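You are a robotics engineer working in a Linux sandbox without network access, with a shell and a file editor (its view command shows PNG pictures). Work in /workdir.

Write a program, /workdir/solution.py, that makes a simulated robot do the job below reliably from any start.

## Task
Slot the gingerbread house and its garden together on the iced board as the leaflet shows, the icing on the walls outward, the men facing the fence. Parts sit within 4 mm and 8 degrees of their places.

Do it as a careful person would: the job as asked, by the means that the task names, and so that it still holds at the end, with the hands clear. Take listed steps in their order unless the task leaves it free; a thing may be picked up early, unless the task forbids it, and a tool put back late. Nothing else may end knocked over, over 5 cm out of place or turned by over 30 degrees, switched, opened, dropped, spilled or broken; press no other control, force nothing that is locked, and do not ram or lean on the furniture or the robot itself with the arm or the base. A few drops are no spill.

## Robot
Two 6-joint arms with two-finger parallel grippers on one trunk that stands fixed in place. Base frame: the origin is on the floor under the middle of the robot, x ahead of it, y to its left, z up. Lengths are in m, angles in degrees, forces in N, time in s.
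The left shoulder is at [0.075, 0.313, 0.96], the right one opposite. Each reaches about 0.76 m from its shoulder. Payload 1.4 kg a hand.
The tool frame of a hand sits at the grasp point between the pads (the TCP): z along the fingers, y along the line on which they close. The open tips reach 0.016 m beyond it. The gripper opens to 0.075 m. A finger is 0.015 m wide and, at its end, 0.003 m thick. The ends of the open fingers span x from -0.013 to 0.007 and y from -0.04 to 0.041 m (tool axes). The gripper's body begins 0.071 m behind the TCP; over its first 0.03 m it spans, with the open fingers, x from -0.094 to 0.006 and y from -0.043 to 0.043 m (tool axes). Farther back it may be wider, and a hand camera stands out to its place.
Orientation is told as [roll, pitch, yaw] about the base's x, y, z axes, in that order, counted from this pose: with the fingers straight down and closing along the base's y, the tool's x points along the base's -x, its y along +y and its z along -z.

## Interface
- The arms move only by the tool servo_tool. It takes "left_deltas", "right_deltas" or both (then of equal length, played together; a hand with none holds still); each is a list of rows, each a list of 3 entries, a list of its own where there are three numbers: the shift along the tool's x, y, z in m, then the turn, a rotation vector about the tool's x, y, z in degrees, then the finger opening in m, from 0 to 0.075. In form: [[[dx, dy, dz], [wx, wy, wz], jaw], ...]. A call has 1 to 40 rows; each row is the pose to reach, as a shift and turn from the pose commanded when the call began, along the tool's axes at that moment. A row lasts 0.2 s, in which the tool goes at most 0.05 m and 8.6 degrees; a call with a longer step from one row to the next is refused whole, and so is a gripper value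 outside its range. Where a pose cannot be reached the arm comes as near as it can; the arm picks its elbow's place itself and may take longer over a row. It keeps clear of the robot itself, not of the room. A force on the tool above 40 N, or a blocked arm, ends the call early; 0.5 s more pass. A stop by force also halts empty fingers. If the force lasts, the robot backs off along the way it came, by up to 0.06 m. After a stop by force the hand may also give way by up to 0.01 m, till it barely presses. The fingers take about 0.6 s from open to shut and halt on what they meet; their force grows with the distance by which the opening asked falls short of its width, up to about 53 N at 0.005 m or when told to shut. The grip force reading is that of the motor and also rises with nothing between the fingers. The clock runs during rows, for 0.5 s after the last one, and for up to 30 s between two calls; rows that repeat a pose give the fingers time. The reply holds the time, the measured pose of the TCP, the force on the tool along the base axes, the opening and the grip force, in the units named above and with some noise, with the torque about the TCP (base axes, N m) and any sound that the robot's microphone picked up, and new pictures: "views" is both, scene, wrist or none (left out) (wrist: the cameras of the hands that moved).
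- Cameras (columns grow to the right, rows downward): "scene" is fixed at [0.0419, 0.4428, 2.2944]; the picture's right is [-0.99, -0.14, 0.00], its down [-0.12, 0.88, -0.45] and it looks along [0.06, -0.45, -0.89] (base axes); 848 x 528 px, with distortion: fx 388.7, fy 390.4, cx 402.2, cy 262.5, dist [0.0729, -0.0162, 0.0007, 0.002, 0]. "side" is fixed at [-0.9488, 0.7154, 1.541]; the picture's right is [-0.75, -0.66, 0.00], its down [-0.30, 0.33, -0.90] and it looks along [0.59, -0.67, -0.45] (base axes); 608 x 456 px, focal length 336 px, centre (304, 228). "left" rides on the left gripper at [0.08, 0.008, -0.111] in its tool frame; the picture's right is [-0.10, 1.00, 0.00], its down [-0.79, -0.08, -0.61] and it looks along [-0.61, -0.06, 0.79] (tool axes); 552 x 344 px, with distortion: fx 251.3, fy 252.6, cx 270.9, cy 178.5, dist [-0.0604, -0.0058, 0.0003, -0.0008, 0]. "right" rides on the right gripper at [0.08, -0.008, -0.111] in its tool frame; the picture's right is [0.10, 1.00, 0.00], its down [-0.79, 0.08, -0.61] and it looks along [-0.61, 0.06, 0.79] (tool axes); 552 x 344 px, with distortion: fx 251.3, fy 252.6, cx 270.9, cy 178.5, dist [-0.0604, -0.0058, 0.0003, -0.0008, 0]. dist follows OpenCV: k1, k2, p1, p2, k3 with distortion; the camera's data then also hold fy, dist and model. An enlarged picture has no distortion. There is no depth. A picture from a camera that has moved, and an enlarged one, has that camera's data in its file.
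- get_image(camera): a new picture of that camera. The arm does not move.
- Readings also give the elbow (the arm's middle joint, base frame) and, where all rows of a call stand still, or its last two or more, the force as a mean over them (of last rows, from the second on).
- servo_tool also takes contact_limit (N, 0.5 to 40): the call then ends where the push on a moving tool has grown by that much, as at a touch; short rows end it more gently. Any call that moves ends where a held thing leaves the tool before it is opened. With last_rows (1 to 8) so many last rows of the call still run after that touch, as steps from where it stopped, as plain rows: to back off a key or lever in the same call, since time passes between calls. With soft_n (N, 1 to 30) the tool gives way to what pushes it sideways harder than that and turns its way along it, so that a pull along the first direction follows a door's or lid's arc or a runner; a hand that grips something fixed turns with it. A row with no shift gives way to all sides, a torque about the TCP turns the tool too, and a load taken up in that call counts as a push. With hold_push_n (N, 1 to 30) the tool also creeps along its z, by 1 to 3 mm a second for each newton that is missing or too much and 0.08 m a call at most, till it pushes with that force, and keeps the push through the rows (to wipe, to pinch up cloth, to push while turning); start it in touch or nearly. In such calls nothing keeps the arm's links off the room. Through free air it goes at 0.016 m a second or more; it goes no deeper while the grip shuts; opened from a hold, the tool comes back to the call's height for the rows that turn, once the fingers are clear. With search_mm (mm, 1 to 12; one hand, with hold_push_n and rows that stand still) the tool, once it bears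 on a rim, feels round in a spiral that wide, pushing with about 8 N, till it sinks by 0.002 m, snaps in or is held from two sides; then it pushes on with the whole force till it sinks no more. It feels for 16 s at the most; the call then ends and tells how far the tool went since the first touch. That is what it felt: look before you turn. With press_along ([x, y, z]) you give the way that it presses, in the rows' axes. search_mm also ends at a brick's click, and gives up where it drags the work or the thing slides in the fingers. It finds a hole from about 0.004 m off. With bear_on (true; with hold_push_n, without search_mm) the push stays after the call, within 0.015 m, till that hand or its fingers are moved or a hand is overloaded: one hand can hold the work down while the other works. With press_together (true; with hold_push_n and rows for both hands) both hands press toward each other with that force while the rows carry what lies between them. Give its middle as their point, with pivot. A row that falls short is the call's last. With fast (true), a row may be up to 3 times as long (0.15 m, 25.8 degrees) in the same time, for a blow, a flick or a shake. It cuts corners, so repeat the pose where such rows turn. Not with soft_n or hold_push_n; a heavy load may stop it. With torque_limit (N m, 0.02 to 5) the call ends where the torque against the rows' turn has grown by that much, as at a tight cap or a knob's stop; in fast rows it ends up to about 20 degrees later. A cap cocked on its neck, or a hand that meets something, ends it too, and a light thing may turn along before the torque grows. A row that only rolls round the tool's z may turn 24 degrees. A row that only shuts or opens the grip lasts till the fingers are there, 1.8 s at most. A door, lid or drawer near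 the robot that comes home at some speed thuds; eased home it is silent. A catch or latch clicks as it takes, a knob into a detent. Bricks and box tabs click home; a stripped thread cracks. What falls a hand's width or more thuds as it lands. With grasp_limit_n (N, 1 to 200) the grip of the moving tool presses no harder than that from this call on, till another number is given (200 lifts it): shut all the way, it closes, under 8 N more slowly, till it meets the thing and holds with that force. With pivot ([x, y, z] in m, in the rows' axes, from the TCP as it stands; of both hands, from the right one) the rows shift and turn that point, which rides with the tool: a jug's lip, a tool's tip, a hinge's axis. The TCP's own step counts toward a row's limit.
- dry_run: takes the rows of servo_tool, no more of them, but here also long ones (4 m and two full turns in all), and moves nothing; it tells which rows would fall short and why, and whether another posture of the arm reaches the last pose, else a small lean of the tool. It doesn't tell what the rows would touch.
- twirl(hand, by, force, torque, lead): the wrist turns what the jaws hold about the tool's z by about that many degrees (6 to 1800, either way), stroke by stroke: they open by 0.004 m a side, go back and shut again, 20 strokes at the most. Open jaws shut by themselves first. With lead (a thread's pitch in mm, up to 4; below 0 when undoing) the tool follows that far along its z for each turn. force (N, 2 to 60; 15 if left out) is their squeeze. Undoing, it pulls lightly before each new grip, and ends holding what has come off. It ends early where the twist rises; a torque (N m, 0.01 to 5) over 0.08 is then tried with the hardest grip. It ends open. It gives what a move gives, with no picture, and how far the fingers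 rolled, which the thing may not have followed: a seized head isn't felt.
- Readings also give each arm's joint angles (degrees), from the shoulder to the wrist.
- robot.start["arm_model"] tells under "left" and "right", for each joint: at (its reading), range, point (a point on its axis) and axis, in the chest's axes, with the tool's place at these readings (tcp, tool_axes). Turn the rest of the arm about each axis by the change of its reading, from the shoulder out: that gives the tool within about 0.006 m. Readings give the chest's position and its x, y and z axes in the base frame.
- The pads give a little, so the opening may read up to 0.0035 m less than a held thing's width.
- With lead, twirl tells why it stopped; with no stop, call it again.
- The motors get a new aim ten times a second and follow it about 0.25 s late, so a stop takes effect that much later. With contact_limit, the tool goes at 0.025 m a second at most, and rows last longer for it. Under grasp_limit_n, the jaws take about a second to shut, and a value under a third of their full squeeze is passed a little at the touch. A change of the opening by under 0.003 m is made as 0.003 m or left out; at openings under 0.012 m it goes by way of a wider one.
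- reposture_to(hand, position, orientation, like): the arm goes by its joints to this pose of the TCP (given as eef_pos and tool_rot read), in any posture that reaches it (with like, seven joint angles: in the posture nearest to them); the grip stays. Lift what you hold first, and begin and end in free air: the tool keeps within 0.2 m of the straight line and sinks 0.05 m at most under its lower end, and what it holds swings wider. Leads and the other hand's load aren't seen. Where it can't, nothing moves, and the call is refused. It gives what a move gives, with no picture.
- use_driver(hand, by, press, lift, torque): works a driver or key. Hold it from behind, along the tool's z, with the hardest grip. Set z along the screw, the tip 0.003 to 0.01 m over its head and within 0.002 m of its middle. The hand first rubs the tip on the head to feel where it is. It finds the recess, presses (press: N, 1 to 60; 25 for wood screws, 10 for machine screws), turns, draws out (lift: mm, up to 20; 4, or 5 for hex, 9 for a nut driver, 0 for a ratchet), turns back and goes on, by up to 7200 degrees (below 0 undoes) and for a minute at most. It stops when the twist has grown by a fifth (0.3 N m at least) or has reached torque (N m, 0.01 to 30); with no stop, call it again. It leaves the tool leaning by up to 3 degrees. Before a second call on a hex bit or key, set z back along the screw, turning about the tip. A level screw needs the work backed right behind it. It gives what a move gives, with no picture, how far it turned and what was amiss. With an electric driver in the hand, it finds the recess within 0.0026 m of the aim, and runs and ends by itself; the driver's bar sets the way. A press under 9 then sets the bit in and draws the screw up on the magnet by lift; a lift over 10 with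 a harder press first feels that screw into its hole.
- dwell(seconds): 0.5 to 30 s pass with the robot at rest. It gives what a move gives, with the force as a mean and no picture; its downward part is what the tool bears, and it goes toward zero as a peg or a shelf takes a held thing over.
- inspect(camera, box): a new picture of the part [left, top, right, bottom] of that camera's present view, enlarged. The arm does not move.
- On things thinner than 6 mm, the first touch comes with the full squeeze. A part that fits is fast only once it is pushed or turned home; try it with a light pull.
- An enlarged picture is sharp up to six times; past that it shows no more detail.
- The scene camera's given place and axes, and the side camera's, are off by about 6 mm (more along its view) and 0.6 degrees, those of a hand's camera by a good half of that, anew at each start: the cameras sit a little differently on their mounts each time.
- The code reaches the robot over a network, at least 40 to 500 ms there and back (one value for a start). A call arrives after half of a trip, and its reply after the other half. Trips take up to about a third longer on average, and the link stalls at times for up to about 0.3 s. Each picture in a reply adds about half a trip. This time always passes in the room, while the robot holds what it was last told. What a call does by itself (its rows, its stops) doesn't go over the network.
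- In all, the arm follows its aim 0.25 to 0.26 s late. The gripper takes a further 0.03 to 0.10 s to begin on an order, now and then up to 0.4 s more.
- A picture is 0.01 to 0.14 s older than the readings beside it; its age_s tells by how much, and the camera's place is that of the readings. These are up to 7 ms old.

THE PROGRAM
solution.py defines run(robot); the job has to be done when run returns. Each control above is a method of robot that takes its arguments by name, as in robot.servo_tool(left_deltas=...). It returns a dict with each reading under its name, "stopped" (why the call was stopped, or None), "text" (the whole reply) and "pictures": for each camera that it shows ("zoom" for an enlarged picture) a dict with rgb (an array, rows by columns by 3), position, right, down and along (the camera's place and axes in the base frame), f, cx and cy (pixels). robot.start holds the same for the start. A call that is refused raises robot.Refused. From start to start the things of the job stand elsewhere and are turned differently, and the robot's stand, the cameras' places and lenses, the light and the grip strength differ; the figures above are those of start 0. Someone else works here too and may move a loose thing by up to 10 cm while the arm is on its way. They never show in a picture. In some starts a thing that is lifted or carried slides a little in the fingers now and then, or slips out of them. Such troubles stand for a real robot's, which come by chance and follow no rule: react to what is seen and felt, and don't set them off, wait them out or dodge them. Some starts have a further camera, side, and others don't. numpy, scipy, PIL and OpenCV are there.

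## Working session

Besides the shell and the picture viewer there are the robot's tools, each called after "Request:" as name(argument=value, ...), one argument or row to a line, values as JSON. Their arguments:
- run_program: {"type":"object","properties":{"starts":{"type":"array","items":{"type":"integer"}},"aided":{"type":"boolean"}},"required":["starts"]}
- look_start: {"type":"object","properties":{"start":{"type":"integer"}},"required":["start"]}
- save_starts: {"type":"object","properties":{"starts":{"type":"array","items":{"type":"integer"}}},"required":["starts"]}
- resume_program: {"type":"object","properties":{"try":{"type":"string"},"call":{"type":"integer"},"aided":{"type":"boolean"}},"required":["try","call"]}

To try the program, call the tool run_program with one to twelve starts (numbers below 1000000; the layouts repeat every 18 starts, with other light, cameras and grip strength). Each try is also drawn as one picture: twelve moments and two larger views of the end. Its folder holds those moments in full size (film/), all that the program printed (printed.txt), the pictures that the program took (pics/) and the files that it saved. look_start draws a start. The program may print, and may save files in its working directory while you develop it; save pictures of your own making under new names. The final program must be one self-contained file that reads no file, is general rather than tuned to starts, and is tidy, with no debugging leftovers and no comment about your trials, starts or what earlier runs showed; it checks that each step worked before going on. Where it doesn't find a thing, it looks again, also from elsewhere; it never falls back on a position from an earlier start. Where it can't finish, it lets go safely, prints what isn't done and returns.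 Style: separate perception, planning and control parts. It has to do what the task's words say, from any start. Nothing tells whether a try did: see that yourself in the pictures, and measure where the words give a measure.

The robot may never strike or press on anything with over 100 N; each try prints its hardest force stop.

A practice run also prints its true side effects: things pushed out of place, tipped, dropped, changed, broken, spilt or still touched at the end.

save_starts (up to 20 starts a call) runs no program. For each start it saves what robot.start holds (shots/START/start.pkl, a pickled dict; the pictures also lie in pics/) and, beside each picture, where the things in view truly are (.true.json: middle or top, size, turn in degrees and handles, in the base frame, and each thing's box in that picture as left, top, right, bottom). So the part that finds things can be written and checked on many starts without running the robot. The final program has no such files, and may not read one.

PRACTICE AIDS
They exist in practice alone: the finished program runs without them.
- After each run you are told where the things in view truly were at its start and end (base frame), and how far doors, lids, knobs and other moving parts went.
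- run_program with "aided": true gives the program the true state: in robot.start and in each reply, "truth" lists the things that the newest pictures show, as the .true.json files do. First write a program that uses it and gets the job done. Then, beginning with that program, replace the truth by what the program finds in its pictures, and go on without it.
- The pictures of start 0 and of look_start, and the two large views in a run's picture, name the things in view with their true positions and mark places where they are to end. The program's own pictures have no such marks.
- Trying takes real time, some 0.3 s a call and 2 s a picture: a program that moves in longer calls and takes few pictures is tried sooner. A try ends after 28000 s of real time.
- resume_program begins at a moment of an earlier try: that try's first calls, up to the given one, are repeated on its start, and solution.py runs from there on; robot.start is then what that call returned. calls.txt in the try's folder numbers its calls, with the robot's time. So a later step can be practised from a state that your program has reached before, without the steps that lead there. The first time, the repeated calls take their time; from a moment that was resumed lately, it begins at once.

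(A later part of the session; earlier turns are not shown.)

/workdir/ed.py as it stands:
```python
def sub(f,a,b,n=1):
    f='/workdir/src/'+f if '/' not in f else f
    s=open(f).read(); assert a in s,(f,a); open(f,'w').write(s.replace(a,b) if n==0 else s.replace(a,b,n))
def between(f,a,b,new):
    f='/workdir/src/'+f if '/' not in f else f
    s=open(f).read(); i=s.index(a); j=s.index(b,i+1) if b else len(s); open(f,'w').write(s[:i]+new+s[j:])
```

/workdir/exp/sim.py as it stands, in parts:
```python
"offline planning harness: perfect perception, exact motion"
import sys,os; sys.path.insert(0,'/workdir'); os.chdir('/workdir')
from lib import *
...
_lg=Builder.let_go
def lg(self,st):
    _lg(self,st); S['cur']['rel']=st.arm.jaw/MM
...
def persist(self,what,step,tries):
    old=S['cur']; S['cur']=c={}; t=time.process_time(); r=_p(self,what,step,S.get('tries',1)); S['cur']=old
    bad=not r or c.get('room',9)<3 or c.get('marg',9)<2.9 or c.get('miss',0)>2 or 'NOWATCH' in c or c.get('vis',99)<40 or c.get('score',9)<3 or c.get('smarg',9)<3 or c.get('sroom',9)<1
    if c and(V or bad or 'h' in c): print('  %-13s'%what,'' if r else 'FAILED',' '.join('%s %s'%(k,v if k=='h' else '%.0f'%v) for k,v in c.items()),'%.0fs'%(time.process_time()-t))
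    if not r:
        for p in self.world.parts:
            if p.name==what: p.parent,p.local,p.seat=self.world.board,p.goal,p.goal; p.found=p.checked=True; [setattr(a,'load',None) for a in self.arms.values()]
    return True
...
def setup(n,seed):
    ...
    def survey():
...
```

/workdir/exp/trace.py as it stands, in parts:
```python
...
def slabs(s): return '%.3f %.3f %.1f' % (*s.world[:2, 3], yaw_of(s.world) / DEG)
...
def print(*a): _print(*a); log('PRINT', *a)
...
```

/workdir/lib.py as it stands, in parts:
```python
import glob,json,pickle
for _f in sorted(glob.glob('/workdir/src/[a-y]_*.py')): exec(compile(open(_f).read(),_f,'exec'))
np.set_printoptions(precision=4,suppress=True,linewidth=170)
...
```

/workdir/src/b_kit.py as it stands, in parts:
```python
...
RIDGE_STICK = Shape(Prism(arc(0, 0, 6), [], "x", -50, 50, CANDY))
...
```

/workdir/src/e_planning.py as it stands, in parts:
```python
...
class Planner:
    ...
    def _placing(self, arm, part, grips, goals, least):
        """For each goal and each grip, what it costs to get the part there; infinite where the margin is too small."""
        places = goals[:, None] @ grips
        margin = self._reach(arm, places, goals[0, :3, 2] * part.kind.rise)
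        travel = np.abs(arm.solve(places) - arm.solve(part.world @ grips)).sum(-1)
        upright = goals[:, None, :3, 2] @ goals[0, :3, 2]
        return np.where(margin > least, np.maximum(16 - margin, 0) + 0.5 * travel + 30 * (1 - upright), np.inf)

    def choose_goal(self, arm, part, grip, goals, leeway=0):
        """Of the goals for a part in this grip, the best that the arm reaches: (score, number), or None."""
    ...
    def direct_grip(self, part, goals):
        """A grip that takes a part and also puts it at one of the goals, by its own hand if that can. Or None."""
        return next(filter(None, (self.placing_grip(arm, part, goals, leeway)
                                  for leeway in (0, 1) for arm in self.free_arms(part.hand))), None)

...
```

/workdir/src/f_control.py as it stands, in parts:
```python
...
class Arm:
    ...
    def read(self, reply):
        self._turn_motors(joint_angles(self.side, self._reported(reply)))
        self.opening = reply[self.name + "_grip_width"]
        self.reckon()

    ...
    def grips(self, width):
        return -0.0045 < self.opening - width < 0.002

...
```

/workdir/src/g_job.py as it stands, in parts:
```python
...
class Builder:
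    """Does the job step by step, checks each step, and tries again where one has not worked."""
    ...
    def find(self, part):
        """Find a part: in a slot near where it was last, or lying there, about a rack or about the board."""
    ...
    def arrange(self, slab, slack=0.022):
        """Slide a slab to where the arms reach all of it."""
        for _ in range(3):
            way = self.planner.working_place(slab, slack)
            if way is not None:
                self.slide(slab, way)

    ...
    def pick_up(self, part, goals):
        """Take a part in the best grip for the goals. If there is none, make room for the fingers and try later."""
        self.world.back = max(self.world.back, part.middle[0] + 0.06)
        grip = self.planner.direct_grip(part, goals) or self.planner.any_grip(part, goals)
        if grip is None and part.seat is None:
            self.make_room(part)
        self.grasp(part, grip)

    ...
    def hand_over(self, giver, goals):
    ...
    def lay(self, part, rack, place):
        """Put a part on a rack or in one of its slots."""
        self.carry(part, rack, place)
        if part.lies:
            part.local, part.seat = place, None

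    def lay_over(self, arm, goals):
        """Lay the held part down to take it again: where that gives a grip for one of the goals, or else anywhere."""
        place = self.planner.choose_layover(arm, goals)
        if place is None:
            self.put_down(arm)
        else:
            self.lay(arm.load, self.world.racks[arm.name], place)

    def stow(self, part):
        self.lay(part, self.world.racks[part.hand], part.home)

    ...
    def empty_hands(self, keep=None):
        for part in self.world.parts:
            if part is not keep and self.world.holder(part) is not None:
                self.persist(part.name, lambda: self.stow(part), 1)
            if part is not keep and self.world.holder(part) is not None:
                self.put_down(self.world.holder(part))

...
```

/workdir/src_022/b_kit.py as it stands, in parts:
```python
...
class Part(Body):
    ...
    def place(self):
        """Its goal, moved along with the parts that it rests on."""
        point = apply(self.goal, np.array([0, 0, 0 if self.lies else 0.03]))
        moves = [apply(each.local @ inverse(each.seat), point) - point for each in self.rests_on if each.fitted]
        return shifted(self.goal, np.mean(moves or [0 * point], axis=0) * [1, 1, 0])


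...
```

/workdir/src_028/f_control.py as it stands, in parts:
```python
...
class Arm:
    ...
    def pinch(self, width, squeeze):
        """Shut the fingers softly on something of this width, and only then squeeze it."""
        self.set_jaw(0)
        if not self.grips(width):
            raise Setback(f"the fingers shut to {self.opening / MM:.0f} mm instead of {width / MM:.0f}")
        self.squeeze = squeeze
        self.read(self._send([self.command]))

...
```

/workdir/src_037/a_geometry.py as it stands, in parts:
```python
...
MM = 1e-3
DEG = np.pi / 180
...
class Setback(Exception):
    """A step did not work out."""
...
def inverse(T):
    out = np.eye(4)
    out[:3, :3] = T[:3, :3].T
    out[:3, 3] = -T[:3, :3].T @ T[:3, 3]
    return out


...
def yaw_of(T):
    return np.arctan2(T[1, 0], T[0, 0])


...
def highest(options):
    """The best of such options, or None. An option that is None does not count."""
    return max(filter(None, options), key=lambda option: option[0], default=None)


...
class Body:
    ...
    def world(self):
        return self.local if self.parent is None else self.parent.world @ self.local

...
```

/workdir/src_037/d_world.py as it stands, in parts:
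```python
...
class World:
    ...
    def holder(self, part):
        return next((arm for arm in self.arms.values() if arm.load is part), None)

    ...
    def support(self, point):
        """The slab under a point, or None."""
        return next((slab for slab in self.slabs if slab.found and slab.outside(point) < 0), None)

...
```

```bash
cd /workdir && grep -n "def rests_on\|rests_on" src/*.py | head -30; (V=1 OMP_NUM_THREADS=1 timeout 500 python -u exp/sim.py 16,3,7 2>&1 | grep -E "layout|ridge" | cut -c1-220) 
```

```text
src/b_kit.py:228:    def __init__(self, name, kind, hand, home, goal, rests_on=(), lies_over=()):
src/b_kit.py:231:        self.rests_on, self.covers = rests_on, [*rests_on, *lies_over]
src/b_kit.py:248:        moves = [apply(each.local @ inverse(each.seat), point) - point for each in self.rests_on if each.fitted]
src/d_world.py:440:        fit.adopt(arm.hold, *(each for each in part.rests_on if each in group and fit.quality(each) > LIKELY
src/e_planning.py:96:            limits.append(([part, *part.rests_on, self.world.cradle, *self.world.slabs], 0.0045))
src/e_planning.py:267:        hand, skip = self.hand_points(arm), [part, seating.slab, *part.rests_on]
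src/g_job.py:502:        if not part.checked and not set(part.rests_on) & set(self.due()):
layout 16
  ridge stick    score 7 lean 10 open 36 room 21 marg 17 miss 0 face 69 vis 72 slants 1 smarg 18 sroom -3 rel 36 3s
  ridge stick    score -11 lean 25 open 36 room 19 marg 9 miss 0 slants 1 smarg 13 sroom 5 face 89 vis 88 rel 21 1s
layout 3
  ridge stick    score 8 lean 10 open 36 room 14 marg 9 miss 0 face 87 vis 84 slants 1 smarg 19 sroom -3 rel 36 5s
  ridge stick    score 4 lean 20 open 36 room 23 marg 11 miss 0 slants 1 smarg 21 sroom 5 face 86 vis 85 rel 21 1s
layout 7
  ridge stick    score 7 lean 15 open 36 room 14 marg 14 miss 0 face 87 vis 85 slants 1 smarg 22 sroom -3 rel 36 5s
  ridge stick    score -2 lean 15 open 36 room 15 marg 11 miss 0 slants 1 smarg 15 sroom 5 face 86 vis 89 rel 21 2s
```

```bash
cd /workdir && rm -rf /tmp/old && mkdir -p /tmp/old && sed 's#/workdir/src/#/workdir/src_037/#' lib.py > /tmp/old/lib.py && sed "s#sys.path.insert(0,'/workdir');#sys.path.insert(0,'/tmp/old');#; s#^def lg(self,st):#def lg(self,st,*a):#" exp/sim.py > /tmp/old/sim.py && (V=1 OMP_NUM_THREADS=1 timeout 500 python -u /tmp/old/sim.py 16,3,7 2>&1 | grep -E "layout|ridge" | cut -c1-220)
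```

```text
layout 16
  ridge stick    score 7 lean 10 open 36 room 21 marg 17 miss 0 face 69 vis 72 slants 1 smarg 18 sroom -3 rel 36 3s
  ridge stick    score -4 lean 20 open 36 room 17 marg 11 miss 0 slants 1 smarg 18 sroom 5 face 98 vis 92 rel 21 1s
layout 3
  ridge stick    score 8 lean 10 open 36 room 14 marg 9 miss 0 face 87 vis 84 slants 1 smarg 19 sroom -3 rel 36 5s
  ridge stick    score 4 lean 15 open 36 room 21 marg 17 miss 0 slants 1 smarg 20 sroom 5 face 96 vis 88 rel 21 1s
layout 7
  ridge stick    score 7 lean 15 open 36 room 14 marg 14 miss 0 face 87 vis 85 slants 1 smarg 22 sroom -3 rel 36 5s
  ridge stick    score 0 lean 15 open 36 room 15 marg 16 miss 0 slants 1 smarg 19 sroom 5 face 96 vis 91 rel 21 2s
```

```bash
cd /workdir && PYTHONPATH=. python - <<'E'
from ed import *
sub('src/e_planning.py','''            limits.append(([part, *part.rests_on, self.world.cradle, *self.world.slabs], 0.0045))
''','''            below = [each for support in part.rests_on for each in (support, *support.rests_on)]
            limits.append(([part, *below, self.world.cradle, *self.world.slabs], 0.0045))
''')
E
sed -n 88,104p src/e_planning.py; (V=1 OMP_NUM_THREADS=1 timeout 550 python -u exp/sim.py 16,3,7,2 2>&1 | grep -E "layout|ridge" | cut -c1-220)
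```

```text
        return np.where(margin > least, np.maximum(16 - margin, 0) + 0.5 * travel + 30 * (1 - upright), np.inf)

    def choose_goal(self, arm, part, grip, goals, leeway=0):
        """Of the goals for a part in this grip, the best that the arm reaches: (score, number), or None."""
        pinch, rise = part.kind.pinch, goals[0, :3, 2] * part.kind.rise
        scores = -self._placing(arm, part, grip[None], goals, 2 - leeway)[:, 0]
        limits = [([part], pinch.room - 2 * leeway * MM)]
        if pinch.room < 0:
            below = [each for support in part.rests_on for each in (support, *support.rests_on)]
            limits.append(([part, *below, self.world.cradle, *self.world.slabs], 0.0045))

        def work_out(number):
            room = min(self._clear(goals[number] @ grip, opening, rise, *limit) for limit in limits
                       for opening in (pinch.openings[-1], pinch.width)[:1 if pinch.thin else 2])
            return (scores[number] - 1200 * max(0.005 - room, 0), number) if room > 0 else None
        return best_first(scores, work_out)

layout 16
  ridge stick    score 7 lean 10 open 36 room 21 marg 17 miss 0 face 69 vis 72 slants 1 smarg 18 sroom -3 rel 36 3s
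  ridge stick    score -4 lean 20 open 36 room 17 marg 11 miss 0 slants 1 smarg 18 sroom 5 face 98 vis 92 rel 21 1s
layout 3
  ridge stick    score 8 lean 10 open 36 room 14 marg 9 miss 0 face 87 vis 84 slants 1 smarg 19 sroom -3 rel 36 5s
  ridge stick    score 4 lean 15 open 36 room 21 marg 17 miss 0 slants 1 smarg 20 sroom 5 face 96 vis 88 rel 21 1s
layout 7
  ridge stick    score 7 lean 15 open 36 room 14 marg 14 miss 0 face 87 vis 85 slants 1 smarg 22 sroom -3 rel 36 5s
  ridge stick    score 0 lean 15 open 36 room 15 marg 16 miss 0 slants 1 smarg 19 sroom 5 face 96 vis 91 rel 21 2s
layout 2
ridge stick: no hand holds it the right way
  ridge stick   FAILED score 16 lean 0 open 36 room -3 marg 10 miss 0 h ['PUT ridge stick [ 328.3 -296.5]', 'PUT ridge stick [ 385.7 -163.5]', 'PUT ridge stick [ 440.5 -155.6]', 'PUT ridge stick [ 405.6 -158.9]'] 40s
  ridge stick    score 6 lean 15 open 36 room 7 marg 15 miss 0 face 95 vis 88 slants 1 smarg 21 sroom 5 rel 21 19s
```

```bash
cd /workdir && sed -n 1,135p src/g_job.py
```

```text
# ======================================================================================
# The job
# ======================================================================================

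# How often a part may turn out not to sit in its place before it is given up.
PATIENCE = 12
# How far a part that leans is at first pushed past the upright.
OVERSHOOT = 0.002


class Builder:
    """Does the job step by step, checks each step, and tries again where one has not worked."""

    def __init__(self, robot):
        told = {}
        self.arms = {name: Arm(robot, name, told) for name in SIDES}
        self.world = World(self.arms)
        self.eyes, self.planner = Eyes(robot, self.world), Planner(self.world)
        self.parked, self.nudges = set(), {}
        self.attempts, self.setbacks = collections.Counter(), collections.Counter()

    # ---- moving about ----

    def move(self, arm, joints):
        self.parked.discard(arm)
        arm.back_out()
        arm.follow(self.planner.route(arm, arm.within_range(joints)), free=True)

    def park(self, arm):
        if arm not in self.parked:
            self.move(arm, arm.solve(pose(0.3, 0.42 * arm.side, ARM_BASE[2]) @ FINGERS_DOWN))
            self.parked.add(arm)

    def travel(self, arm, joints):
        """Take an arm to joint angles, once the other arm is out of its way."""
        self.park(self.world.other(arm))
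        self.move(arm, joints)

    def recover(self):
        """After a setback: note what has left the fingers, open them if they hold no part, and back out."""
        for arm in self.arms.values():
            if arm.jaw == 0:
                arm.rest()
            if arm.load is not None and not arm.grips(arm.pinch.width):
                self.world.lose(arm.load)
            if arm.load is None and arm.jaw == 0:
                arm.set_jaw(max(arm.opening + 0.006, 0.016))
            arm.back_out()

    def persist(self, what, step, tries):
        """Do a step, and after a setback do it again. Returns whether it has worked."""
        for number in range(tries + 1):
            try:
                if number:
                    self.recover()
                if number < tries:
                    step()
                    return True
            except Setback as setback:
                print(f"{what}: {setback}")
        return False

    # ---- finding things ----

    def look_for(self, arm, points, distance, found, tries, used=(), **wishes):
        """Look at points from one side after another, till `found()` is true of the picture."""
        for _ in range(tries):
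            self.park(self.world.other(arm))
            self.move(arm, self.planner.choose_view(arm, self.eyes.latest[arm], points, distance, used=used, **wishes))
            used = [*used, self.eyes.picture(arm).eye]
            if found():
                return True
        return False

    def find_slab(self, arm, slab, reach=0.135, turn=36 * DEG):
        eyes, points = self.eyes, apply(slab.world, slab.shape.sparse)
        if not self.look_for(arm, points, 0.36,
                             lambda: slab.found and eyes.track(arm, slab) or eyes.find(arm, slab, reach, turn), 4):
            raise Setback(f"the {slab.name} is nowhere to be seen")

    def spot(self, arm, part, centre):
        """Search the latest picture for a part that lies about, and make sure of it from another side unless it
        lies where it belongs. Returns whether it is there."""
        world, eyes = self.world, self.eyes
        if not eyes.find_loose(arm, part, centre, 0.19):
            return False
        if world.at_home(part):
            return True
        slab = world.nearest_slab(part.middle)
        first = eyes.latest[arm].kept(slab, self.planner.hands)

        def again():
            earlier = [first] if eyes.track(arm, slab) else []
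            return eyes.refit_loose(arm, part, [part.world], earlier)
        part.found = self.look_for(arm, apply(part.world, part.shape.sparse[::3]), 0.24, again, 2, [first.eye],
                                   along=part.world[:3, 2 if part.lies else 1], backdrop=slab)
        return part.found

    def find(self, part):
        """Find a part: in a slot near where it was last, or lying there, about a rack or about the board."""
        world, last = self.world, part.lost_at
        for slab, seat in ((world.board, part.goal), (world.racks[part.hand], part.home)) if last is not None else ():
            if np.linalg.norm(apply(slab.world @ seat, part.shape.middle)[:2] - last[:2]) < 0.04:
                part.parent, part.local, part.seat = slab, seat, seat
                part.found = self.examine(part) > LIKELY
                if part.found:
                    return
                part.seat = None
        fronts = [world.front_of(hand) for hand in sorted(SIDES, key=lambda hand: hand != part.hand)]
        for centre in (last, fronts[0], np.mean(fronts, axis=0), fronts[1], world.board.world[:3, 3]):
            if centre is not None:
                centre = np.r_[centre[:2], world.floor(centre)]
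                arm = self.arms[part.hand if abs(centre[1]) < 0.1 else "left" if centre[1] > 0 else "right"]

                def found():
                    self.eyes.track(arm, world.nearest_slab(centre))
                    return self.spot(arm, part, centre)
                if self.look_for(arm, centre + box_points((-0.12, -0.15, 0), (0.12, 0.15, 0), 0.04), 0.34, found, 2):
                    return
        raise Setback("it is nowhere to be seen")

    def first_look(self):
        """Learn what the pictures from the start tell: how the cameras sit, and perhaps where the board is."""
        eyes, board = self.eyes, self.world.board
        board.local = pose(0.43, 0, self.world.table + board.height)
        for arm in self.arms.values():
            eyes.calibrate(arm)
            if eyes.find(arm, board, *((0.06, 12 * DEG) if board.found else (0.18, np.pi))):
                eyes.balance_on_board(arm)

    def survey(self):
        """Find the board, the racks with the parts in their slots, and the parts that lie loose."""
        world = self.world
```

```bash
cd /workdir && sed -n 135,548p src/g_job.py
```

```text
        world = self.world
        for hand, arm in self.arms.items():
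            self.find_slab(arm, world.board, 0.18, np.pi)
            self.eyes.balance_on_board(arm)
            rack = world.racks[hand]
            if not rack.found:
                rack.local = pose(0.53, 0.35 * arm.side, world.table + rack.height, -90 * DEG)
            self.find_slab(arm, rack, 0.15)
        world.note_extent()
        for part in world.parts:
            if not part.found:
                self.persist(part.name, lambda: self.find(part), 2)

    def approach(self, arm, slab, target, clear):
        """Stop short of the pose `target()` and look at the slab under it, or else at the nearest one.
        Returns whether that pose is still the same."""
        before, short = target(), farther(clear, 0.02)
        self.travel(arm, arm.solve(shifted(before, short)))
        if slab is None:
            self.eyes.picture(arm)
            self.eyes.track(arm, self.world.nearest_slab(before[:3, 3]))
        elif not self.eyes.locate(arm, slab):
            self.find_slab(arm, slab)
            self.travel(arm, arm.solve(shifted(target(), short)))
            self.eyes.picture(arm)
        return near(before, target())

    # ---- sliding the board and the racks ----

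    def slide(self, slab, way):
        """Pinch a slab and slide it along a way, or as far along it as one grip reaches."""
        for part in self.planner.in_the_way(slab, self.planner.stages(slab, way)):
            self.persist(part.name, lambda: self.stow(part), 3)
        self.empty_hands()
        _, arm, grip, width, opening, count, key = self.planner.choose_handle(slab, self.planner.stages(slab, way))
        arm.jaw = opening
        if not self.approach(arm, slab, lambda: slab.world @ grip, UP * 0.035):
            raise Setback(f"the {slab.name} has been moved")
        try:
            arm.reach_in(slab.world @ grip, UP * 0.035, (opening - width) / 3)
            arm.shut(width, SLAB_GRIP_FORCE if width > THICK * MM else 18)
        except Setback:
            self.planner.failed_handles[key] += 1
            raise
        grip = inverse(slab.world) @ arm.tool.world
        try:
            arm.drag(self.planner.stages(slab, way)[1:count] @ grip)
        finally:
            now = arm.tool.world @ inverse(grip)
            slab.local = pose(*now[:2, 3], slab.world[2, 3], yaw_of(now))
            self.world.estimator.loosen(slab, 0.01, 4 * DEG)
        arm.set_jaw(opening)
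        arm.way_out = shifted(arm.tool.world, UP * 0.055)
        arm.back_out()
        if not self.eyes.locate(arm, slab):
            self.find_slab(arm, slab)

    def arrange(self, slab, slack=0.022):
        """Slide a slab to where the arms reach all of it."""
        for _ in range(3):
            way = self.planner.working_place(slab, slack)
            if way is not None:
                self.slide(slab, way)

    def restore(self, rack):
        """Slide a rack back to where it lay, as far as the board leaves room."""
        for _ in range(3):
            short = (rack.lay_at - rack.world)[:2, 3]
            if short[0] > 0.012 and np.linalg.norm(short) > 0.025:
                self.slide(rack, [shifted(rack.world, [short[0], 0, 0])])

    # ---- getting a part into a hand ----

    def grasp(self, part, grip, firmly=True):
        """Pinch a part where it is, or just cage it."""
        if grip is None:
            raise Setback("no grip reaches it")
        arm, pinch, eyes, planned = grip.arm, grip.pinch, self.eyes, part.world
        arm.jaw = grip.opening

        def approach():
            if not self.approach(arm, part.parent, lambda: part.world @ grip.pose, part.world[:3, :3] @ pinch.clear):
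                raise Setback("it has been moved")
        approach()
        if not (eyes.refit_loose(arm, part, [part.world]) if part.seat is None else eyes.refit_seated(arm, part)):
            if part.seat is None or self.examine(part) < DOUBTFUL:
                self.world.lose(part)
                raise Setback("it is not where it was")
            approach()
        if not near(planned, part.world, 25, 15):
            raise Setback("it lies differently")
        lift = part.world[:3, 2] * (part.kind.rise + 0.01) if part.fitted else UP * 0.045
        play, self.attempts[part] = (grip.opening - pinch.width) / 4, 0
        if part.fitted:
            self.world.disturb(part)
        try:
            arm.reach_in(part.world @ grip.pose, part.world[:3, :3] @ pinch.clear, play, pinch.dip)
            arm.take(part, grip, firmly)
        except Setback:
            if not part.fitted:
                self.world.lose(part)
            raise
        arm.way_out = shifted(arm.tool.world, lift)

    def make_room(self, part):
        """Take away what keeps the fingers from a part that lies about: a slab right beside it, or another part."""
        world, planner = self.world, self.planner
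        clearing, other = planner.choose_clearing(part), world.neighbour(part)
        if clearing is not None:
            world.lose(part)
            self.slide(*clearing)
        elif other is not None and other.fitted:
            self.stow(other)
        elif other is not None:
            self.grasp(other, planner.any_grip(other))
            self.put_down(world.holder(other))
            self.find(other)
        world.lose(part)

    def pick_up(self, part, goals):
        """Take a part in the best grip for the goals. If there is none, make room for the fingers and try later."""
        self.world.back = max(self.world.back, part.middle[0] + 0.06)
        grip = self.planner.direct_grip(part, goals) or self.planner.any_grip(part, goals)
        if grip is None and part.seat is None:
            self.make_room(part)
        self.grasp(part, grip)

    def watch(self, arm, later):
        """Bring the other hand's camera to where it sees the held part from the side, clear of the holding hand
        now and at a later pose. Returns that arm, or None if there is no such place."""
        watcher, points = self.world.other(arm), apply(arm.load.world, arm.load.shape.sparse[::3])
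        try:
            watcher.jaw = WIDE_OPEN
            self.move(watcher, self.planner.choose_view(
                watcher, self.eyes.latest[watcher], points, 0.28, arm.tool.world[:3, 1],
                avoid=[Body("hand", GRIPPER, later)], backdrop=self.world.board))
        except Setback:
            return None
        return watcher

    def align(self, arm, watcher, slab):
        if not self.eyes.align(arm, watcher, arm.load, slab):
            self.find_slab(self.world.other(arm), slab)
            raise Setback(f"the {slab.name} was out of sight")

    def show(self, arm):
        """Show the held part to the other hand's camera, to see how it sits in the fingers."""
        self.travel(arm, self.planner.choose_showing(arm))
        self.align(arm, self.watch(arm, arm.tool.world), self.world.board)

    def hand_over(self, giver, goals):
        part, taker = giver.load, self.world.other(giver)
        self.show(giver)
        meeting, grip = self.planner.choose_meeting(giver, goals)
        self.travel(giver, giver.solve(meeting @ inverse(giver.held)))
        taker.jaw, clear = grip.opening, part.world[:3, :3] @ grip.pinch.clear
        self.move(taker, taker.solve(shifted(part.world @ grip.pose, farther(clear, PASSING))))
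        self.eyes.refit_held(taker, part)
        taker.reach_in(part.world @ grip.pose, clear, (grip.opening - grip.pinch.width) / 4)
        taker.take(part, grip)
        giver.load, taker.way_out = None, None
        giver.set_jaw(giver.pinch.openings[0])
        giver.way_out = shifted(giver.tool.world, part.world[:3, :3] @ farther(giver.pinch.clear, PASSING))
        giver.back_out()

    def fetch(self, part, slab, place):
        """Get a part into a hand that can put it in a place on a slab. Returns that arm, and the place as it suits."""
        world, planner, places = self.world, self.planner, place @ part.kind.turns
        self.empty_hands(part)
        for _ in range(4):
            if not part.found:
                self.find(part)
            if world.holder(part) is None:
                self.pick_up(part, slab.world @ places)
            arm = world.holder(part)
            if arm.pinch is part.kind.pinch:
                goal = planner.choose_goal(arm, part, inverse(arm.held), slab.world @ places, 2)
                if goal is not None:
                    return arm, places[goal[1]]
            if part.lies:
                self.lay_over(arm, slab.world @ places)
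            elif slab is world.board and self.attempts[part]:
                self.stow(part)
            else:
                self.hand_over(arm, slab.world @ places)
        raise Setback("no hand holds it the right way")

    # ---- putting it in ----

    def bring_over(self, seating):
        """Bring a held part over its place, and see how it sits in the fingers. The other hand's camera sees that
        best: at the place itself if the part faces it there, or else on the way. Returns that arm if it stays."""
        arm, part = seating.arm, seating.part
        height = part.kind.rise + 0.008
        faces = seating.slab is self.world.board and abs(seating.tool(0)[1, 1]) > 0.7
        if not faces:
            self.show(arm)
        seating.slant = self.planner.choose_slant(seating, self.attempts[part])
        self.attempts[part] += 1
        self.travel(arm, arm.solve(seating.start(height)))
        watcher = self.watch(arm, seating.tool(0)) if faces else None
        self.align(arm, watcher, seating.slab)
        if np.linalg.norm(gap(arm.tool.world, seating.start(height))[:3]) > 0.03:
            raise Setback(f"the {seating.slab.name} has been moved")
        return watcher

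    def work_in(self, seating, watcher):
        """Work a held part home. Where the feel leaves a doubt, look, and try again by what that shows.
        Returns the arm that watches, if any."""
        arm, part = seating.arm, seating.part
        for _ in range(3):
            if seating.work_home() and not (part.kind.pegged and seating.final):
                return watcher
            if part.shape is RIDGE_STICK or seating.height() > 0.016:
                raise Setback("it does not go in")
            arm.rest()
            if watcher is None and not part.lies:
                watcher = self.watch(arm, arm.way_out)
            self.align(arm, watcher, seating.slab)
            if seating.lies_home():
                return watcher
        raise Setback("it does not go all the way in")

    def carry(self, part, slab, place):
        """Take a part, work it into a place on a slab and let go of it. Returns the arm that watches, if any."""
        arm, goal = self.fetch(part, slab, place)
        seating = Seating(arm, part, slab, goal)
        watcher = self.bring_over(seating)
        arm.way_out = shifted(seating.start(part.kind.rise), UP * 0.005)
        if seating.final:
            self.world.disturb(part)
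        watcher = self.work_in(seating, watcher)
        self.let_go(seating)
        return watcher

    def let_go(self, seating, past=OVERSHOOT):
        """Leave a part that is home standing straight. A biscuit comes to rest in a cage, so that it does not tip."""
        arm, part, pinch = seating.arm, seating.part, seating.arm.pinch
        seating.set_straight(past)
        if pinch.thin and arm.jaw != CAGE:
            arm.set_jaw(CAGE)
            seating.set_straight(past)
        arm.set_jaw(self.planner.widest(part, pinch, arm.tool.world, pinch.room + 0.002) or pinch.openings[-1])
        arm.load, part.parent, part.local, part.seat = None, seating.slab, seating.goal, seating.goal
        arm.way_out = shifted(arm.tool.world, part.world[:3, :3] @ farther(pinch.clear, 0.015))
        arm.back_out()

    def lay(self, part, rack, place):
        """Put a part on a rack or in one of its slots."""
        self.carry(part, rack, place)
        if part.lies:
            part.local, part.seat = place, None

    def lay_over(self, arm, goals):
        """Lay the held part down to take it again: where that gives a grip for one of the goals, or else anywhere."""
        place = self.planner.choose_layover(arm, goals)
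        if place is None:
            self.put_down(arm)
        else:
            self.lay(arm.load, self.world.racks[arm.name], place)

    def stow(self, part):
        self.lay(part, self.world.racks[part.hand], part.home)

    def put_down(self, arm):
        """Lay the held part down wherever there is room."""
        spot = self.planner.choose_spot(arm)
        self.travel(arm, arm.solve(shifted(spot, UP * 0.04)))
        arm.way_out = arm.tool.world
        arm.line(spot, pace=0.005)
        arm.set_jaw(arm.pinch.openings[0])
        self.world.lose(arm.load)
        arm.back_out()

    def empty_hands(self, keep=None):
        for part in self.world.parts:
            if part is not keep and self.world.holder(part) is not None:
                self.persist(part.name, lambda: self.stow(part), 1)
            if part is not keep and self.world.holder(part) is not None:
                self.put_down(self.world.holder(part))

    def uncover(self, part):
        """Take off what lies on a part."""
        for other in self.world.upon(part)[::-1]:
            if other.fitted:
                self.uncover(other)
                self.stow(other)

    # ---- checking ----

    def examine(self, part):
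        """Look how a part sits in its seat, from up to three sides. Returns how well it is seen there."""
        eyes, arm, seen = self.eyes, self.planner.free_arms(part.hand)[0], []

        def settled():
            if eyes.track(arm, part.parent):
                seen.append((eyes.examine(arm, part), part.local))
            return bool(seen) and (seen[-1][0] > LIKELY and part.sits() or len(seen) > 1 and highest(seen)[0] > LIKELY)
        self.look_for(arm, apply(part.world, part.shape.sparse[::3]), 0.24, settled, 3,
                      along=part.world[:3, 2 if part.lies else 1], backdrop=part.parent)
        if not seen:
            self.find_slab(arm, part.parent)
            raise Setback(f"the {part.parent.name} was out of sight")
        score, part.local = highest(seen)
        return score

    def straighten(self, part):
        """Bring a part that leans or has shifted in its seat back there. A biscuit is just nudged, not pinched:
        farther than last time if it has fallen back since, and less far if it has tipped over to the other side."""
        board, seat, shift = self.world.board, part.seat, part.misplacement()[0]
        self.grasp(part, self.planner.direct_grip(part, board.world @ seat[None]), not part.kind.pinch.thin)
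        before, past = self.nudges.get(part, (0 * shift, OVERSHOOT))
        past = np.clip(past + np.sign(shift @ before) * MM, 0, 0.005)
        self.nudges[part] = shift, past
        self.let_go(Seating(self.world.holder(part), part, board, seat), past)

    def confirm(self, arm):
        """Check the pending parts on the board of which the arm's latest picture leaves no doubt."""
        for part in self.world.pending():
            part.checked = part.fitted and self.eyes.confirm(arm, part)

    def review(self):
        """Look once more at all parts that later work may have disturbed, to check them."""
        world, eyes, board = self.world, self.eyes, self.world.board
        for part in world.parts:
            part.checked = False
        for arm in self.arms.values():
            points = [apply(part.world, part.shape.sparse[::12]) for part in world.pending()]
            if points and self.look_for(arm, np.vstack(points), 0.3, lambda: eyes.locate(arm, board), 2,
                                        backdrop=board):
                self.confirm(arm)

    # ---- the whole ----

    def put_in(self, part):
        """Put a part in its place on the board. A grip that has not done it in several attempts is made anew."""
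        world = self.world
        self.uncover(part)
        if world.holder(part) is not None and self.attempts[part] > 4:
            self.stow(part)
        for slab in (world.racks[part.hand], world.board) if world.holder(part) is None else ():
            self.persist(slab.name, lambda: self.arrange(slab, 0.04), 2)
        if not any(self.planner.can_place(arm, part, world.goals(part)) for arm in self.arms.values()):
            self.arrange(world.board, 0.01)
            raise Setback("no hand reaches its place")
        watcher = self.carry(part, world.board, part.goal)
        if watcher is not None and self.eyes.locate(watcher, world.board):
            self.confirm(watcher)

    def advance(self, part):
        """Do the next thing that a part needs: put it in, look at it, and take it out again or set it straight."""
        world = self.world
        if not part.found:
            self.find(part)
        if not part.fitted:
            self.put_in(part)
        if part.checked:
            return
        if self.examine(part) < (LIKELY if part.lies else DOUBTFUL):
            world.lose(part)
            raise Setback("it is not in its place")
        if not part.is_down():
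            self.uncover(part)
            self.empty_hands()
            self.pick_up(part, world.goals(part))
            raise Setback("it is not down in its place")
        part.checked = part.sits()
        if not part.checked and not set(part.rests_on) & set(self.due()):
            self.straighten(part)

    def due(self):
        """The pending parts, but for those that are in their places and will not sit any better."""
        return [part for part in self.world.pending() if not part.fitted or self.setbacks[part] < PATIENCE]

    def work_through(self):
        """Work on the first part that is due, till none is. Returns False if one of them cannot be put in."""
        self.setbacks.clear()
        while self.due():
            part = self.due()[0]
            if self.setbacks[part] >= PATIENCE:
                return False
            self.persist(part.name, lambda: self.advance(part), 1)
            self.setbacks[part] += 0 if part.checked else 1 if part.found else 2
        return True

    def build(self):
        """Do the job. Returns the parts that are not known to sit in their places."""
        world = self.world
        self.first_look()
        if self.persist("survey", self.survey, 3):
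            for slab in world.slabs[::-1]:
                self.persist(slab.name, lambda: self.arrange(slab), 5)
            for _ in range(4):
                if not self.work_through() or not world.disturbed:
                    break
                world.disturbed = False
                self.persist("review", self.review, 3)
        return world.pending()

    def tidy_up(self):
        """Let go of everything, slide the racks back and take the hands away."""
        self.persist("hands", self.empty_hands, 2)
        for rack in self.world.racks.values():
            if rack.lay_at is not None:
                self.persist(rack.name, lambda: self.restore(rack), 5)
        for arm in self.arms.values():
            self.persist(arm.name + " arm", lambda: self.park(arm), 2)


def run(robot):
    builder = Builder(robot)
    undone = builder.build()
    builder.tidy_up()
    print("Not done: " + ", ".join(part.name for part in undone) if undone else "All parts are in their places.")
```

```bash
cd /workdir && sed -n 128,262p src/e_planning.py; cat exp/simstick.py
```

```text
        return best_first(scores - costs, work_out)

    def placing_grip(self, arm, part, goals, leeway=0):
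        pinch = part.kind.pinch
        return self.choose_grip(arm, part, pinch, lambda grip: self.choose_goal(arm, part, grip, goals, leeway),
                                self._placing(arm, part, pinch.grips, goals, 2 - leeway).min(0))

    def direct_grip(self, part, goals):
        """A grip that takes a part and also puts it at one of the goals, by its own hand if that can. Or None."""
        return next(filter(None, (self.placing_grip(arm, part, goals, leeway)
                                  for leeway in (0, 1) for arm in self.free_arms(part.hand))), None)

    def any_grip(self, part, goals=None):
        """A grip that takes a part, or None. With goals, one from which it can be brought into a grip for them."""
        def sequel(arm, pinch, grip):
            if part.lies or goals is None:
                return (0,)
            takings = next(self._takings(part, Grip(0, arm, pinch, grip, None), goals), None)
            return takings and takings[0]
        return highest(self.choose_grip(arm, part, pinch, functools.partial(sequel, arm, pinch))
                       for arm in self.free_arms(part.hand) for pinch in part.kind.pinches)

    # ---- changing the grip ----

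    @staticmethod
    def _between_hands(A, first, B, second, axes=np.eye(3)):
        """The ease between two open hands at these poses in their pinches, as one or the other comes or goes."""
        points, tree = gripper_points(first.openings[0]), gripper_tree(second.openings[0])
        ways = farther(first.clear, PASSING), -farther(second.clear, PASSING)
        poses = shifted(np.array([A] * 5), np.vstack([np.zeros(3), *ways, *np.divide(ways, 3)]) @ axes.T)
        distance, nearest = tree.query(apply(inverse(B) @ poses, points), distance_upper_bound=0.06)
        return (distance / np.maximum(sway(points), sway(tree.data).take(nearest, mode="clip"))).min()

    def _takings(self, part, given, goals):
        """The grips in which the other hand can take a part from a given grip, as a ranked list for each pinch.
        First come those for putting it in at one of the goals. Then, if the giving hand can do that, those that
        leave it the top of the part, or else those that leave it the foot."""
        taker, (own, *others) = self.world.other(given.arm), part.kind.pinches
        if not self.can_place(given.arm, part, goals):
            others.sort(key=lambda each: -each.way[2])
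        for rank, pinch in enumerate([own, *others]):
            poses, costs = pinch.grips[::2], pinch.costs[::2]
            costs = costs + (self._placing(taker, part, poses, goals, 2).min(0) / 3 if pinch is own else 4 + 4 * rank)
            eases = ((self._between_hands(given.pose, given.pinch, poses[k], pinch), k)
                     for k in np.argsort(costs)[:36] if costs[k] < np.inf)
            grips = ranked(Grip(700 * min(ease - 0.015, 0) - costs[k], taker, pinch, poses[k], pinch.openings[0])
                           for ease, k in eases if ease > 0.006)
            suits = (grip for grip in grips if pinch is not own or self.choose_goal(taker, part, grip.pose, goals))
            grips = list(itertools.islice(suits, 8))
            if grips:
                yield grips

    def _meeting(self, part, given, taken):
        """The best pose in the air between the arms for a part to go from one grip to another: (score, pose, taken)."""
        grips, count = (given, taken), 30000
        poses = np.array([np.eye(4)] * count)
        poses[:, :3, :3] = Rotation.from_quat(self.random.standard_normal((count, 4))).as_matrix()
        poses[:, :3, 3] = self.random.uniform([0.3, -0.1, 0.16], [0.42, 0.1, 0.3], (count, 3)) + self.world.table * UP
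        poses, margins = poses @ pose(*-part.shape.middle), np.full(count, 16.0)
        for _, arm, pinch, grip, _ in grips:
            reach = self._reach(arm, poses @ grip, poses[:, :3, :3] @ farther(pinch.clear, PASSING))
            usable = (reach > 8) & (np.abs(arm.solve(poses @ grip)[:, 0]) < MEETING_TURN)
            poses, margins = poses[usable], np.minimum(margins, reach)[usable]
        joints = {grip.arm: grip.arm.solve(poses @ grip.pose) for grip in grips}
        first, second = (forearm(arm.side, angles) for arm, angles in joints.items())
        apart = np.linalg.norm(first[:, :, None] - second[:, None], axis=-1).min((1, 2), initial=1)
        travel = sum(np.abs(angles - arm.joints).sum(1) for arm, angles in joints.items())
        scores = np.where(apart > 0.13, taken.score + margins - 1.5 * travel, -np.inf)
        scores[np.argsort(-scores)[60:]] = -np.inf

        def work_out(number):
            T = poses[number]
            A, B = (tool_pose(arm.side, angles[number] - arm.offsets) for arm, angles in joints.items())
            by_motors = self._between_hands(A, given.pinch, B, taken.pinch, T[:3, :3])
            points = np.vstack([part.shape.sparse, *(apply(each.pose, gripper_points(each.opening)) for each in grips)])
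            if by_motors > 0.004 and self.room(apply(T, points), [part, *self.hands]).min() > TRAVEL_ROOM:
                return scores[number] - 1000 * max(0.008 - by_motors, 0), T, taken
        return best_first(scores, work_out)

    def choose_meeting(self, giver, goals):
        """A pose of the held part in the air and the grip in which the other hand takes it there: if it can be,
        one for the goals, or one from which the part can be handed back for them."""
        part, own = giver.load, giver.load.kind.pinch
        given = Grip(0, giver, giver.pinch, inverse(giver.held), giver.pinch.openings[0])

        def leads_on(meeting):
            grip = meeting[2]
            return grip.pinch is own or any(each.pinch is own and self._meeting(part, grip, each)
                                            for each in next(self._takings(part, grip, goals), ()))
        for grips in self._takings(part, given, goals):
            meetings = ranked(filter(None, (self._meeting(part, given, grip) for grip in grips)))
            if meetings:
                return next(filter(leads_on, meetings), meetings[0])[1:]
        raise Setback("there is no way to hand it over")

    def choose_layover(self, arm, goals):
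        """A place on the arm's rack where it can lay the held part down, to take it again for one of the goals,
        or None. The longer the search lasts, the less it asks for."""
        part, rack, best = arm.load, self.world.racks[arm.name], None
        there = copy.copy(part)
        there.parent, places = rack, itertools.product((-160, -90, -30, -190), (30, 90, -20), range(0, 360, 30))
        for number, (y, x, yaw) in enumerate(places):
            there.local = shifted(placed(arm.side * x, y, 0, yaw), part.home[2, 3] * UP)
            if self.room(apply(there.world, part.shape.sparse), [part, rack, *self.hands]).min() > 0.015:
                goal = self.choose_goal(arm, part, inverse(arm.held), there.world @ part.kind.turns)
                grip = goal and self.placing_grip(arm, there, goals)
                best = highest([best, grip and (goal[0] + grip.score, there.local)])
            if best and best[0] > 8 - number / 2:
                break

    def choose_spot(self, arm):
        """A pose of the tool that leaves the held part just over a free piece of a rack, or else of the table."""
        world, count, points = self.world, 2500, self.hand_points(arm)
        poses, (left, right) = self._tilted_poses(count), (world.front_of(hand)[1] for hand in SIDES)
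        poses[:, :2, 3] = self.random.uniform([0.33, right - 0.06], [0.54, left + 0.06], (count, 2))
        floors = [world.support(T[:3, 3]) for T in poses]
        heights = 0.003 - apply(poses, points)[..., 2].min(1)
        poses[:, 2, 3] = heights + [world.floor(T[:3, 3]) for T in poses]
        costs = [0.05 if slab is None else np.inf if slab is world.board else 0 for slab in floors]
        scores = np.where(self._reach(arm, poses, UP * 0.05) > 8, -heights - costs, -np.inf)

        def work_out(number):
            room = self.room(apply(shifted(poses[number], UP * 0.03), points), [arm.load, *self.hands]).min()
            return (scores[number] - 4 * max(0.03 - room, 0), poses[number]) if room > 0.014 else None
        spot = best_first(scores, work_out)
        if spot is None:
            raise Setback("there is no room to put it down")
        return spot[1]

    def _tilted_poses(self, count):
        """Poses of the tool at the origin, at random, with the fingers more or less down."""
        angles = self.random.uniform([-25, -60, -180], [25, 25, 180], (count, 3))
        poses = np.array([FINGERS_DOWN] * count)
        poses[:, :3, :3] = Rotation.from_euler("xyz", angles, degrees=True).as_matrix() @ FINGERS_DOWN[:3, :3]
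"offline sweep of ridge-stick start poses: python exp/simstick.py FIRST LAST [gap]"
import sys,io,contextlib; ARGS=sys.argv[1:]; __name__='x'
exec(open('/workdir/exp/sim.py').read())
Builder.persist=_p
_cc=Planner.choose_clearing
def cc(self,part):
    r=_cc(self,part); print('clearing',r and (r[0].name,(r[1][0]-r[0].world)[:2,3]/MM)); return r
Planner.choose_clearing=cc
_cl=Planner.choose_layover
def cl(self,*a): r=_cl(self,*a); print('layover',r if r is None else r[:2,3]/MM); return r
Planner.choose_layover=cl
for seed in range(int(ARGS[0]),int(ARGS[1])):
    n=seed%18; B=setup(n,seed+1); B.survey(); W=B.world; rnd=np.random.default_rng(seed); p=W.parts[7]; rack=W.racks['right']; t0=time.process_time()
    def drop(near_gap):
        for t in range(5000):
            c=apply(rack.world@p.home,np.zeros(3))+rnd.uniform(-1,1,3)*(.13 if not near_gap else .2)
            T=pose(*c[:2],W.floor(c)+.006,rnd.uniform(0,7)); pts=apply(T,p.shape.sparse); sup=W.support(c)
            outs=sorted(s.outside(pts).min() for s in W.slabs)
            if sup is W.board or (sup is None and outs[0]<0) or c[0]<.19: continue
            if near_gap and (sup is not None or outs[0]>.004): continue
            if min(o.shape.distance(apply(inverse(o.world),pts)).min() for o in [*W.others(p),W.cradle])>.003: break
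        p.parent,p.local,p.seat=None,T,None; p.hang_on(sup); return c,sup
    out=io.StringIO(); gapmode=len(ARGS)>2
    with contextlib.redirect_stdout(out):
        if gapmode: p.parent,p.local=rack,p.home
        else: c,sup=drop(False)
        for slab in W.slabs[::-1]: B.persist(slab.name,lambda:B.arrange(slab),5)
        for q in W.parts[:7]: q.parent,q.local,q.seat,q.checked=W.board,q.goal,q.goal,True
        if gapmode: c,sup=drop(True)
        yaw=yaw_of(p.world)/DEG
        for k in range(6):
            if B.persist(p.name,lambda:B.advance(p),1): break
    L=out.getvalue().splitlines()
    print(seed,'L%d'%n,c[:2]/MM,sup and sup.name,'OK' if p.fitted else 'FAILED','%.0fs'%(time.process_time()-t0),'; '.join('%dx %s'%(v,k) for k,v in collections.Counter(L).items())[:300],flush=True)
```

```bash
cd /workdir && cat > /tmp/g2.py <<'E'
import sys; __name__='x'
exec(open('/workdir/exp/sim.py').read())
B=setup(2,0); W=B.world; P=B.planner
_f=Builder.fetch
def fetch(self,part,slab,place):
    if part.shape is RIDGE_STICK:
        print('fetch',slab.name,[ (s.name,(s.world[:2,3]/MM),yaw_of(s.world)/DEG) for s in W.slabs])
        goals=slab.world@place@part.kind.turns; pinch=part.kind.pinch
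        for arm in B.arms.values():
            c=P._placing(arm,part,pinch.grips,goals,1)
            ok=[k for k in range(len(pinch.grips)) if c[:,k].min()<np.inf]
            good=[k for k in ok if P.choose_goal(arm,part,pinch.grips[k],goals,1)]
            print(arm.name,'reach',len(ok),'clear',len(good))
        print('home',goals[0][:3,3]/MM)
    return _f(self,part,slab,place)
Builder.fetch=fetch
_pu=Builder.pick_up
def pu(self,part,goals):
    if part.shape is RIDGE_STICK:
        d=P.direct_grip(part,goals); print('pick',part.middle/MM,'direct',d and (d.arm.name,d.score))
    _pu(self,part,goals)
    if part.shape is RIDGE_STICK:
        arm=W.holder(part); print(' holder',arm.name,'goal',P.choose_goal(arm,part,inverse(arm.held),goals,2))
Builder.pick_up=pu
B.survey()
for slab in W.slabs[::-1]: B.persist(slab.name,lambda:B.arrange(slab),5)
E
V=1 OMP_NUM_THREADS=1 timeout 500 python -u /tmp/g2.py | cut -c1-250
```

```text
fetch right rack [('board', array([404.,  38.]), np.float64(-85.0)), ('left rack', array([464., 375.]), np.float64(-89.99999999999999)), ('right rack', array([ 444., -312.]), np.float64(-80.0))]
left reach 104 clear 12
right reach 126 clear 2
home [ 232.  -232.6  763. ]
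pick [213. -66. 746.] direct None
 holder right goal None
pick [ 328.3 -296.5  763. ] direct None
 holder right goal None
pick [ 385.7 -163.5  763. ] direct None
 holder right goal None
pick [ 440.5 -155.6  763. ] direct None
 holder right goal None
ridge stick: no hand holds it the right way
  ridge stick   FAILED score 16 lean 0 open 36 room -3 marg 10 miss 0 h ['PUT ridge stick [ 328.3 -296.5]', 'PUT ridge stick [ 385.7 -163.5]', 'PUT ridge stick [ 440.5 -155.6]', 'PUT ridge stick [ 405.6 -158.9]'] 78s
  board          h ['l(-70,-68)t0 6/6'] room 3 marg 17 miss 0 79s
```

```bash
cd /workdir && cp -r src /tmp/src_pre && PYTHONPATH=. python - <<'E'
from ed import *
between('src/g_job.py','''    def fetch(self, part, slab, place):''','''    # ---- putting it in ----''','''    def get_hold(self, part, slab, place):
        """Get a part into a hand. Returns that arm, and a place on a slab as it suits the grip, or else None."""
        places = place @ part.kind.turns
        self.empty_hands(part)
        if not part.found:
            self.find(part)
        if self.world.holder(part) is None:
            self.pick_up(part, slab.world @ places)
        arm = self.world.holder(part)
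        if arm.pinch is not part.kind.pinch:
            return arm, None
        goal = self.planner.choose_goal(arm, part, inverse(arm.held), slab.world @ places, 2)
        return arm, goal and places[goal[1]]

    def fetch(self, part, slab, place):
        """Get a part into a hand that can put it in a place on a slab. Returns that arm, and the place as it suits."""
        for _ in range(4):
            arm, goal = self.get_hold(part, slab, place)
            if goal is not None:
                return arm, goal
            if part.lies:
                self.lay_over(arm, slab.world @ place @ part.kind.turns)
            elif slab is self.world.board and self.attempts[part]:
                self.stow(part)
            else:
                self.hand_over(arm, slab.world @ place @ part.kind.turns)
        raise Setback("no hand holds it the right way")

''')
sub('src/g_job.py','''        """Lay the held part down to take it again: where that gives a grip for one of the goals, or else anywhere."""''','''        """Lay the held part down to take it again for one of the goals: flat on a rack, or else anywhere."""''')
sub('src/g_job.py','''    def stow(self, part):
        self.lay(part, self.world.racks[part.hand], part.home)
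''','''    def stow(self, part):
        """Put a part where it belongs on its rack. One that lies flat goes elsewhere if its grip does not suit that."""
        rack = self.world.racks[part.hand]
        if part.lies and self.get_hold(part, rack, part.home)[1] is None:
            self.lay_over(self.world.holder(part), self.world.goals(part))
        else:
            self.lay(part, rack, part.home)
''')
sub('src/e_planning.py','''        """A place on the arm's rack where it can lay the held part down, to take it again for one of the goals,
        or None. The longer the search lasts, the less it asks for."""''','''        """A place on the arm's rack where it can lay the held part down, or None: if it can be, one from which it
        takes it again for one of the goals. The longer the search lasts, the less it asks for."""''')
sub('src/e_planning.py','''                best = highest([best, grip and (goal[0] + grip.score, there.local)])''','''                best = highest([best, goal and (goal[0] + (grip.score if grip else -50), there.local)])''')
E
sed -n 300,328p src/g_job.py; grep -n "def between" -A8 ed.py; grep -n "def goals" -A4 src/d_world.py
```

```text
    def get_hold(self, part, slab, place):
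        """Get a part into a hand. Returns that arm, and a place on a slab as it suits the grip, or else None."""
        places = place @ part.kind.turns
        self.empty_hands(part)
        if not part.found:
            self.find(part)
        if self.world.holder(part) is None:
            self.pick_up(part, slab.world @ places)
        arm = self.world.holder(part)
        if arm.pinch is not part.kind.pinch:
            return arm, None
        goal = self.planner.choose_goal(arm, part, inverse(arm.held), slab.world @ places, 2)
        return arm, goal and places[goal[1]]

    def fetch(self, part, slab, place):
        """Get a part into a hand that can put it in a place on a slab. Returns that arm, and the place as it suits."""
        for _ in range(4):
            arm, goal = self.get_hold(part, slab, place)
            if goal is not None:
                return arm, goal
            if part.lies:
                self.lay_over(arm, slab.world @ place @ part.kind.turns)
            elif slab is self.world.board and self.attempts[part]:
                self.stow(part)
            else:
                self.hand_over(arm, slab.world @ place @ part.kind.turns)
        raise Setback("no hand holds it the right way")

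    # ---- putting it in ----
4:def between(f,a,b,new):
5-    f='/workdir/src/'+f if '/' not in f else f
6-    s=open(f).read(); i=s.index(a); j=s.index(b,i+1) if b else len(s); open(f,'w').write(s[:i]+new+s[j:])
145:    def goals(self, part):
146-        """All poses in which a part is rightly in its place on the board."""
147-        return self.board.world @ part.goal @ part.kind.turns
148-
149-    def upon(self, part):
```

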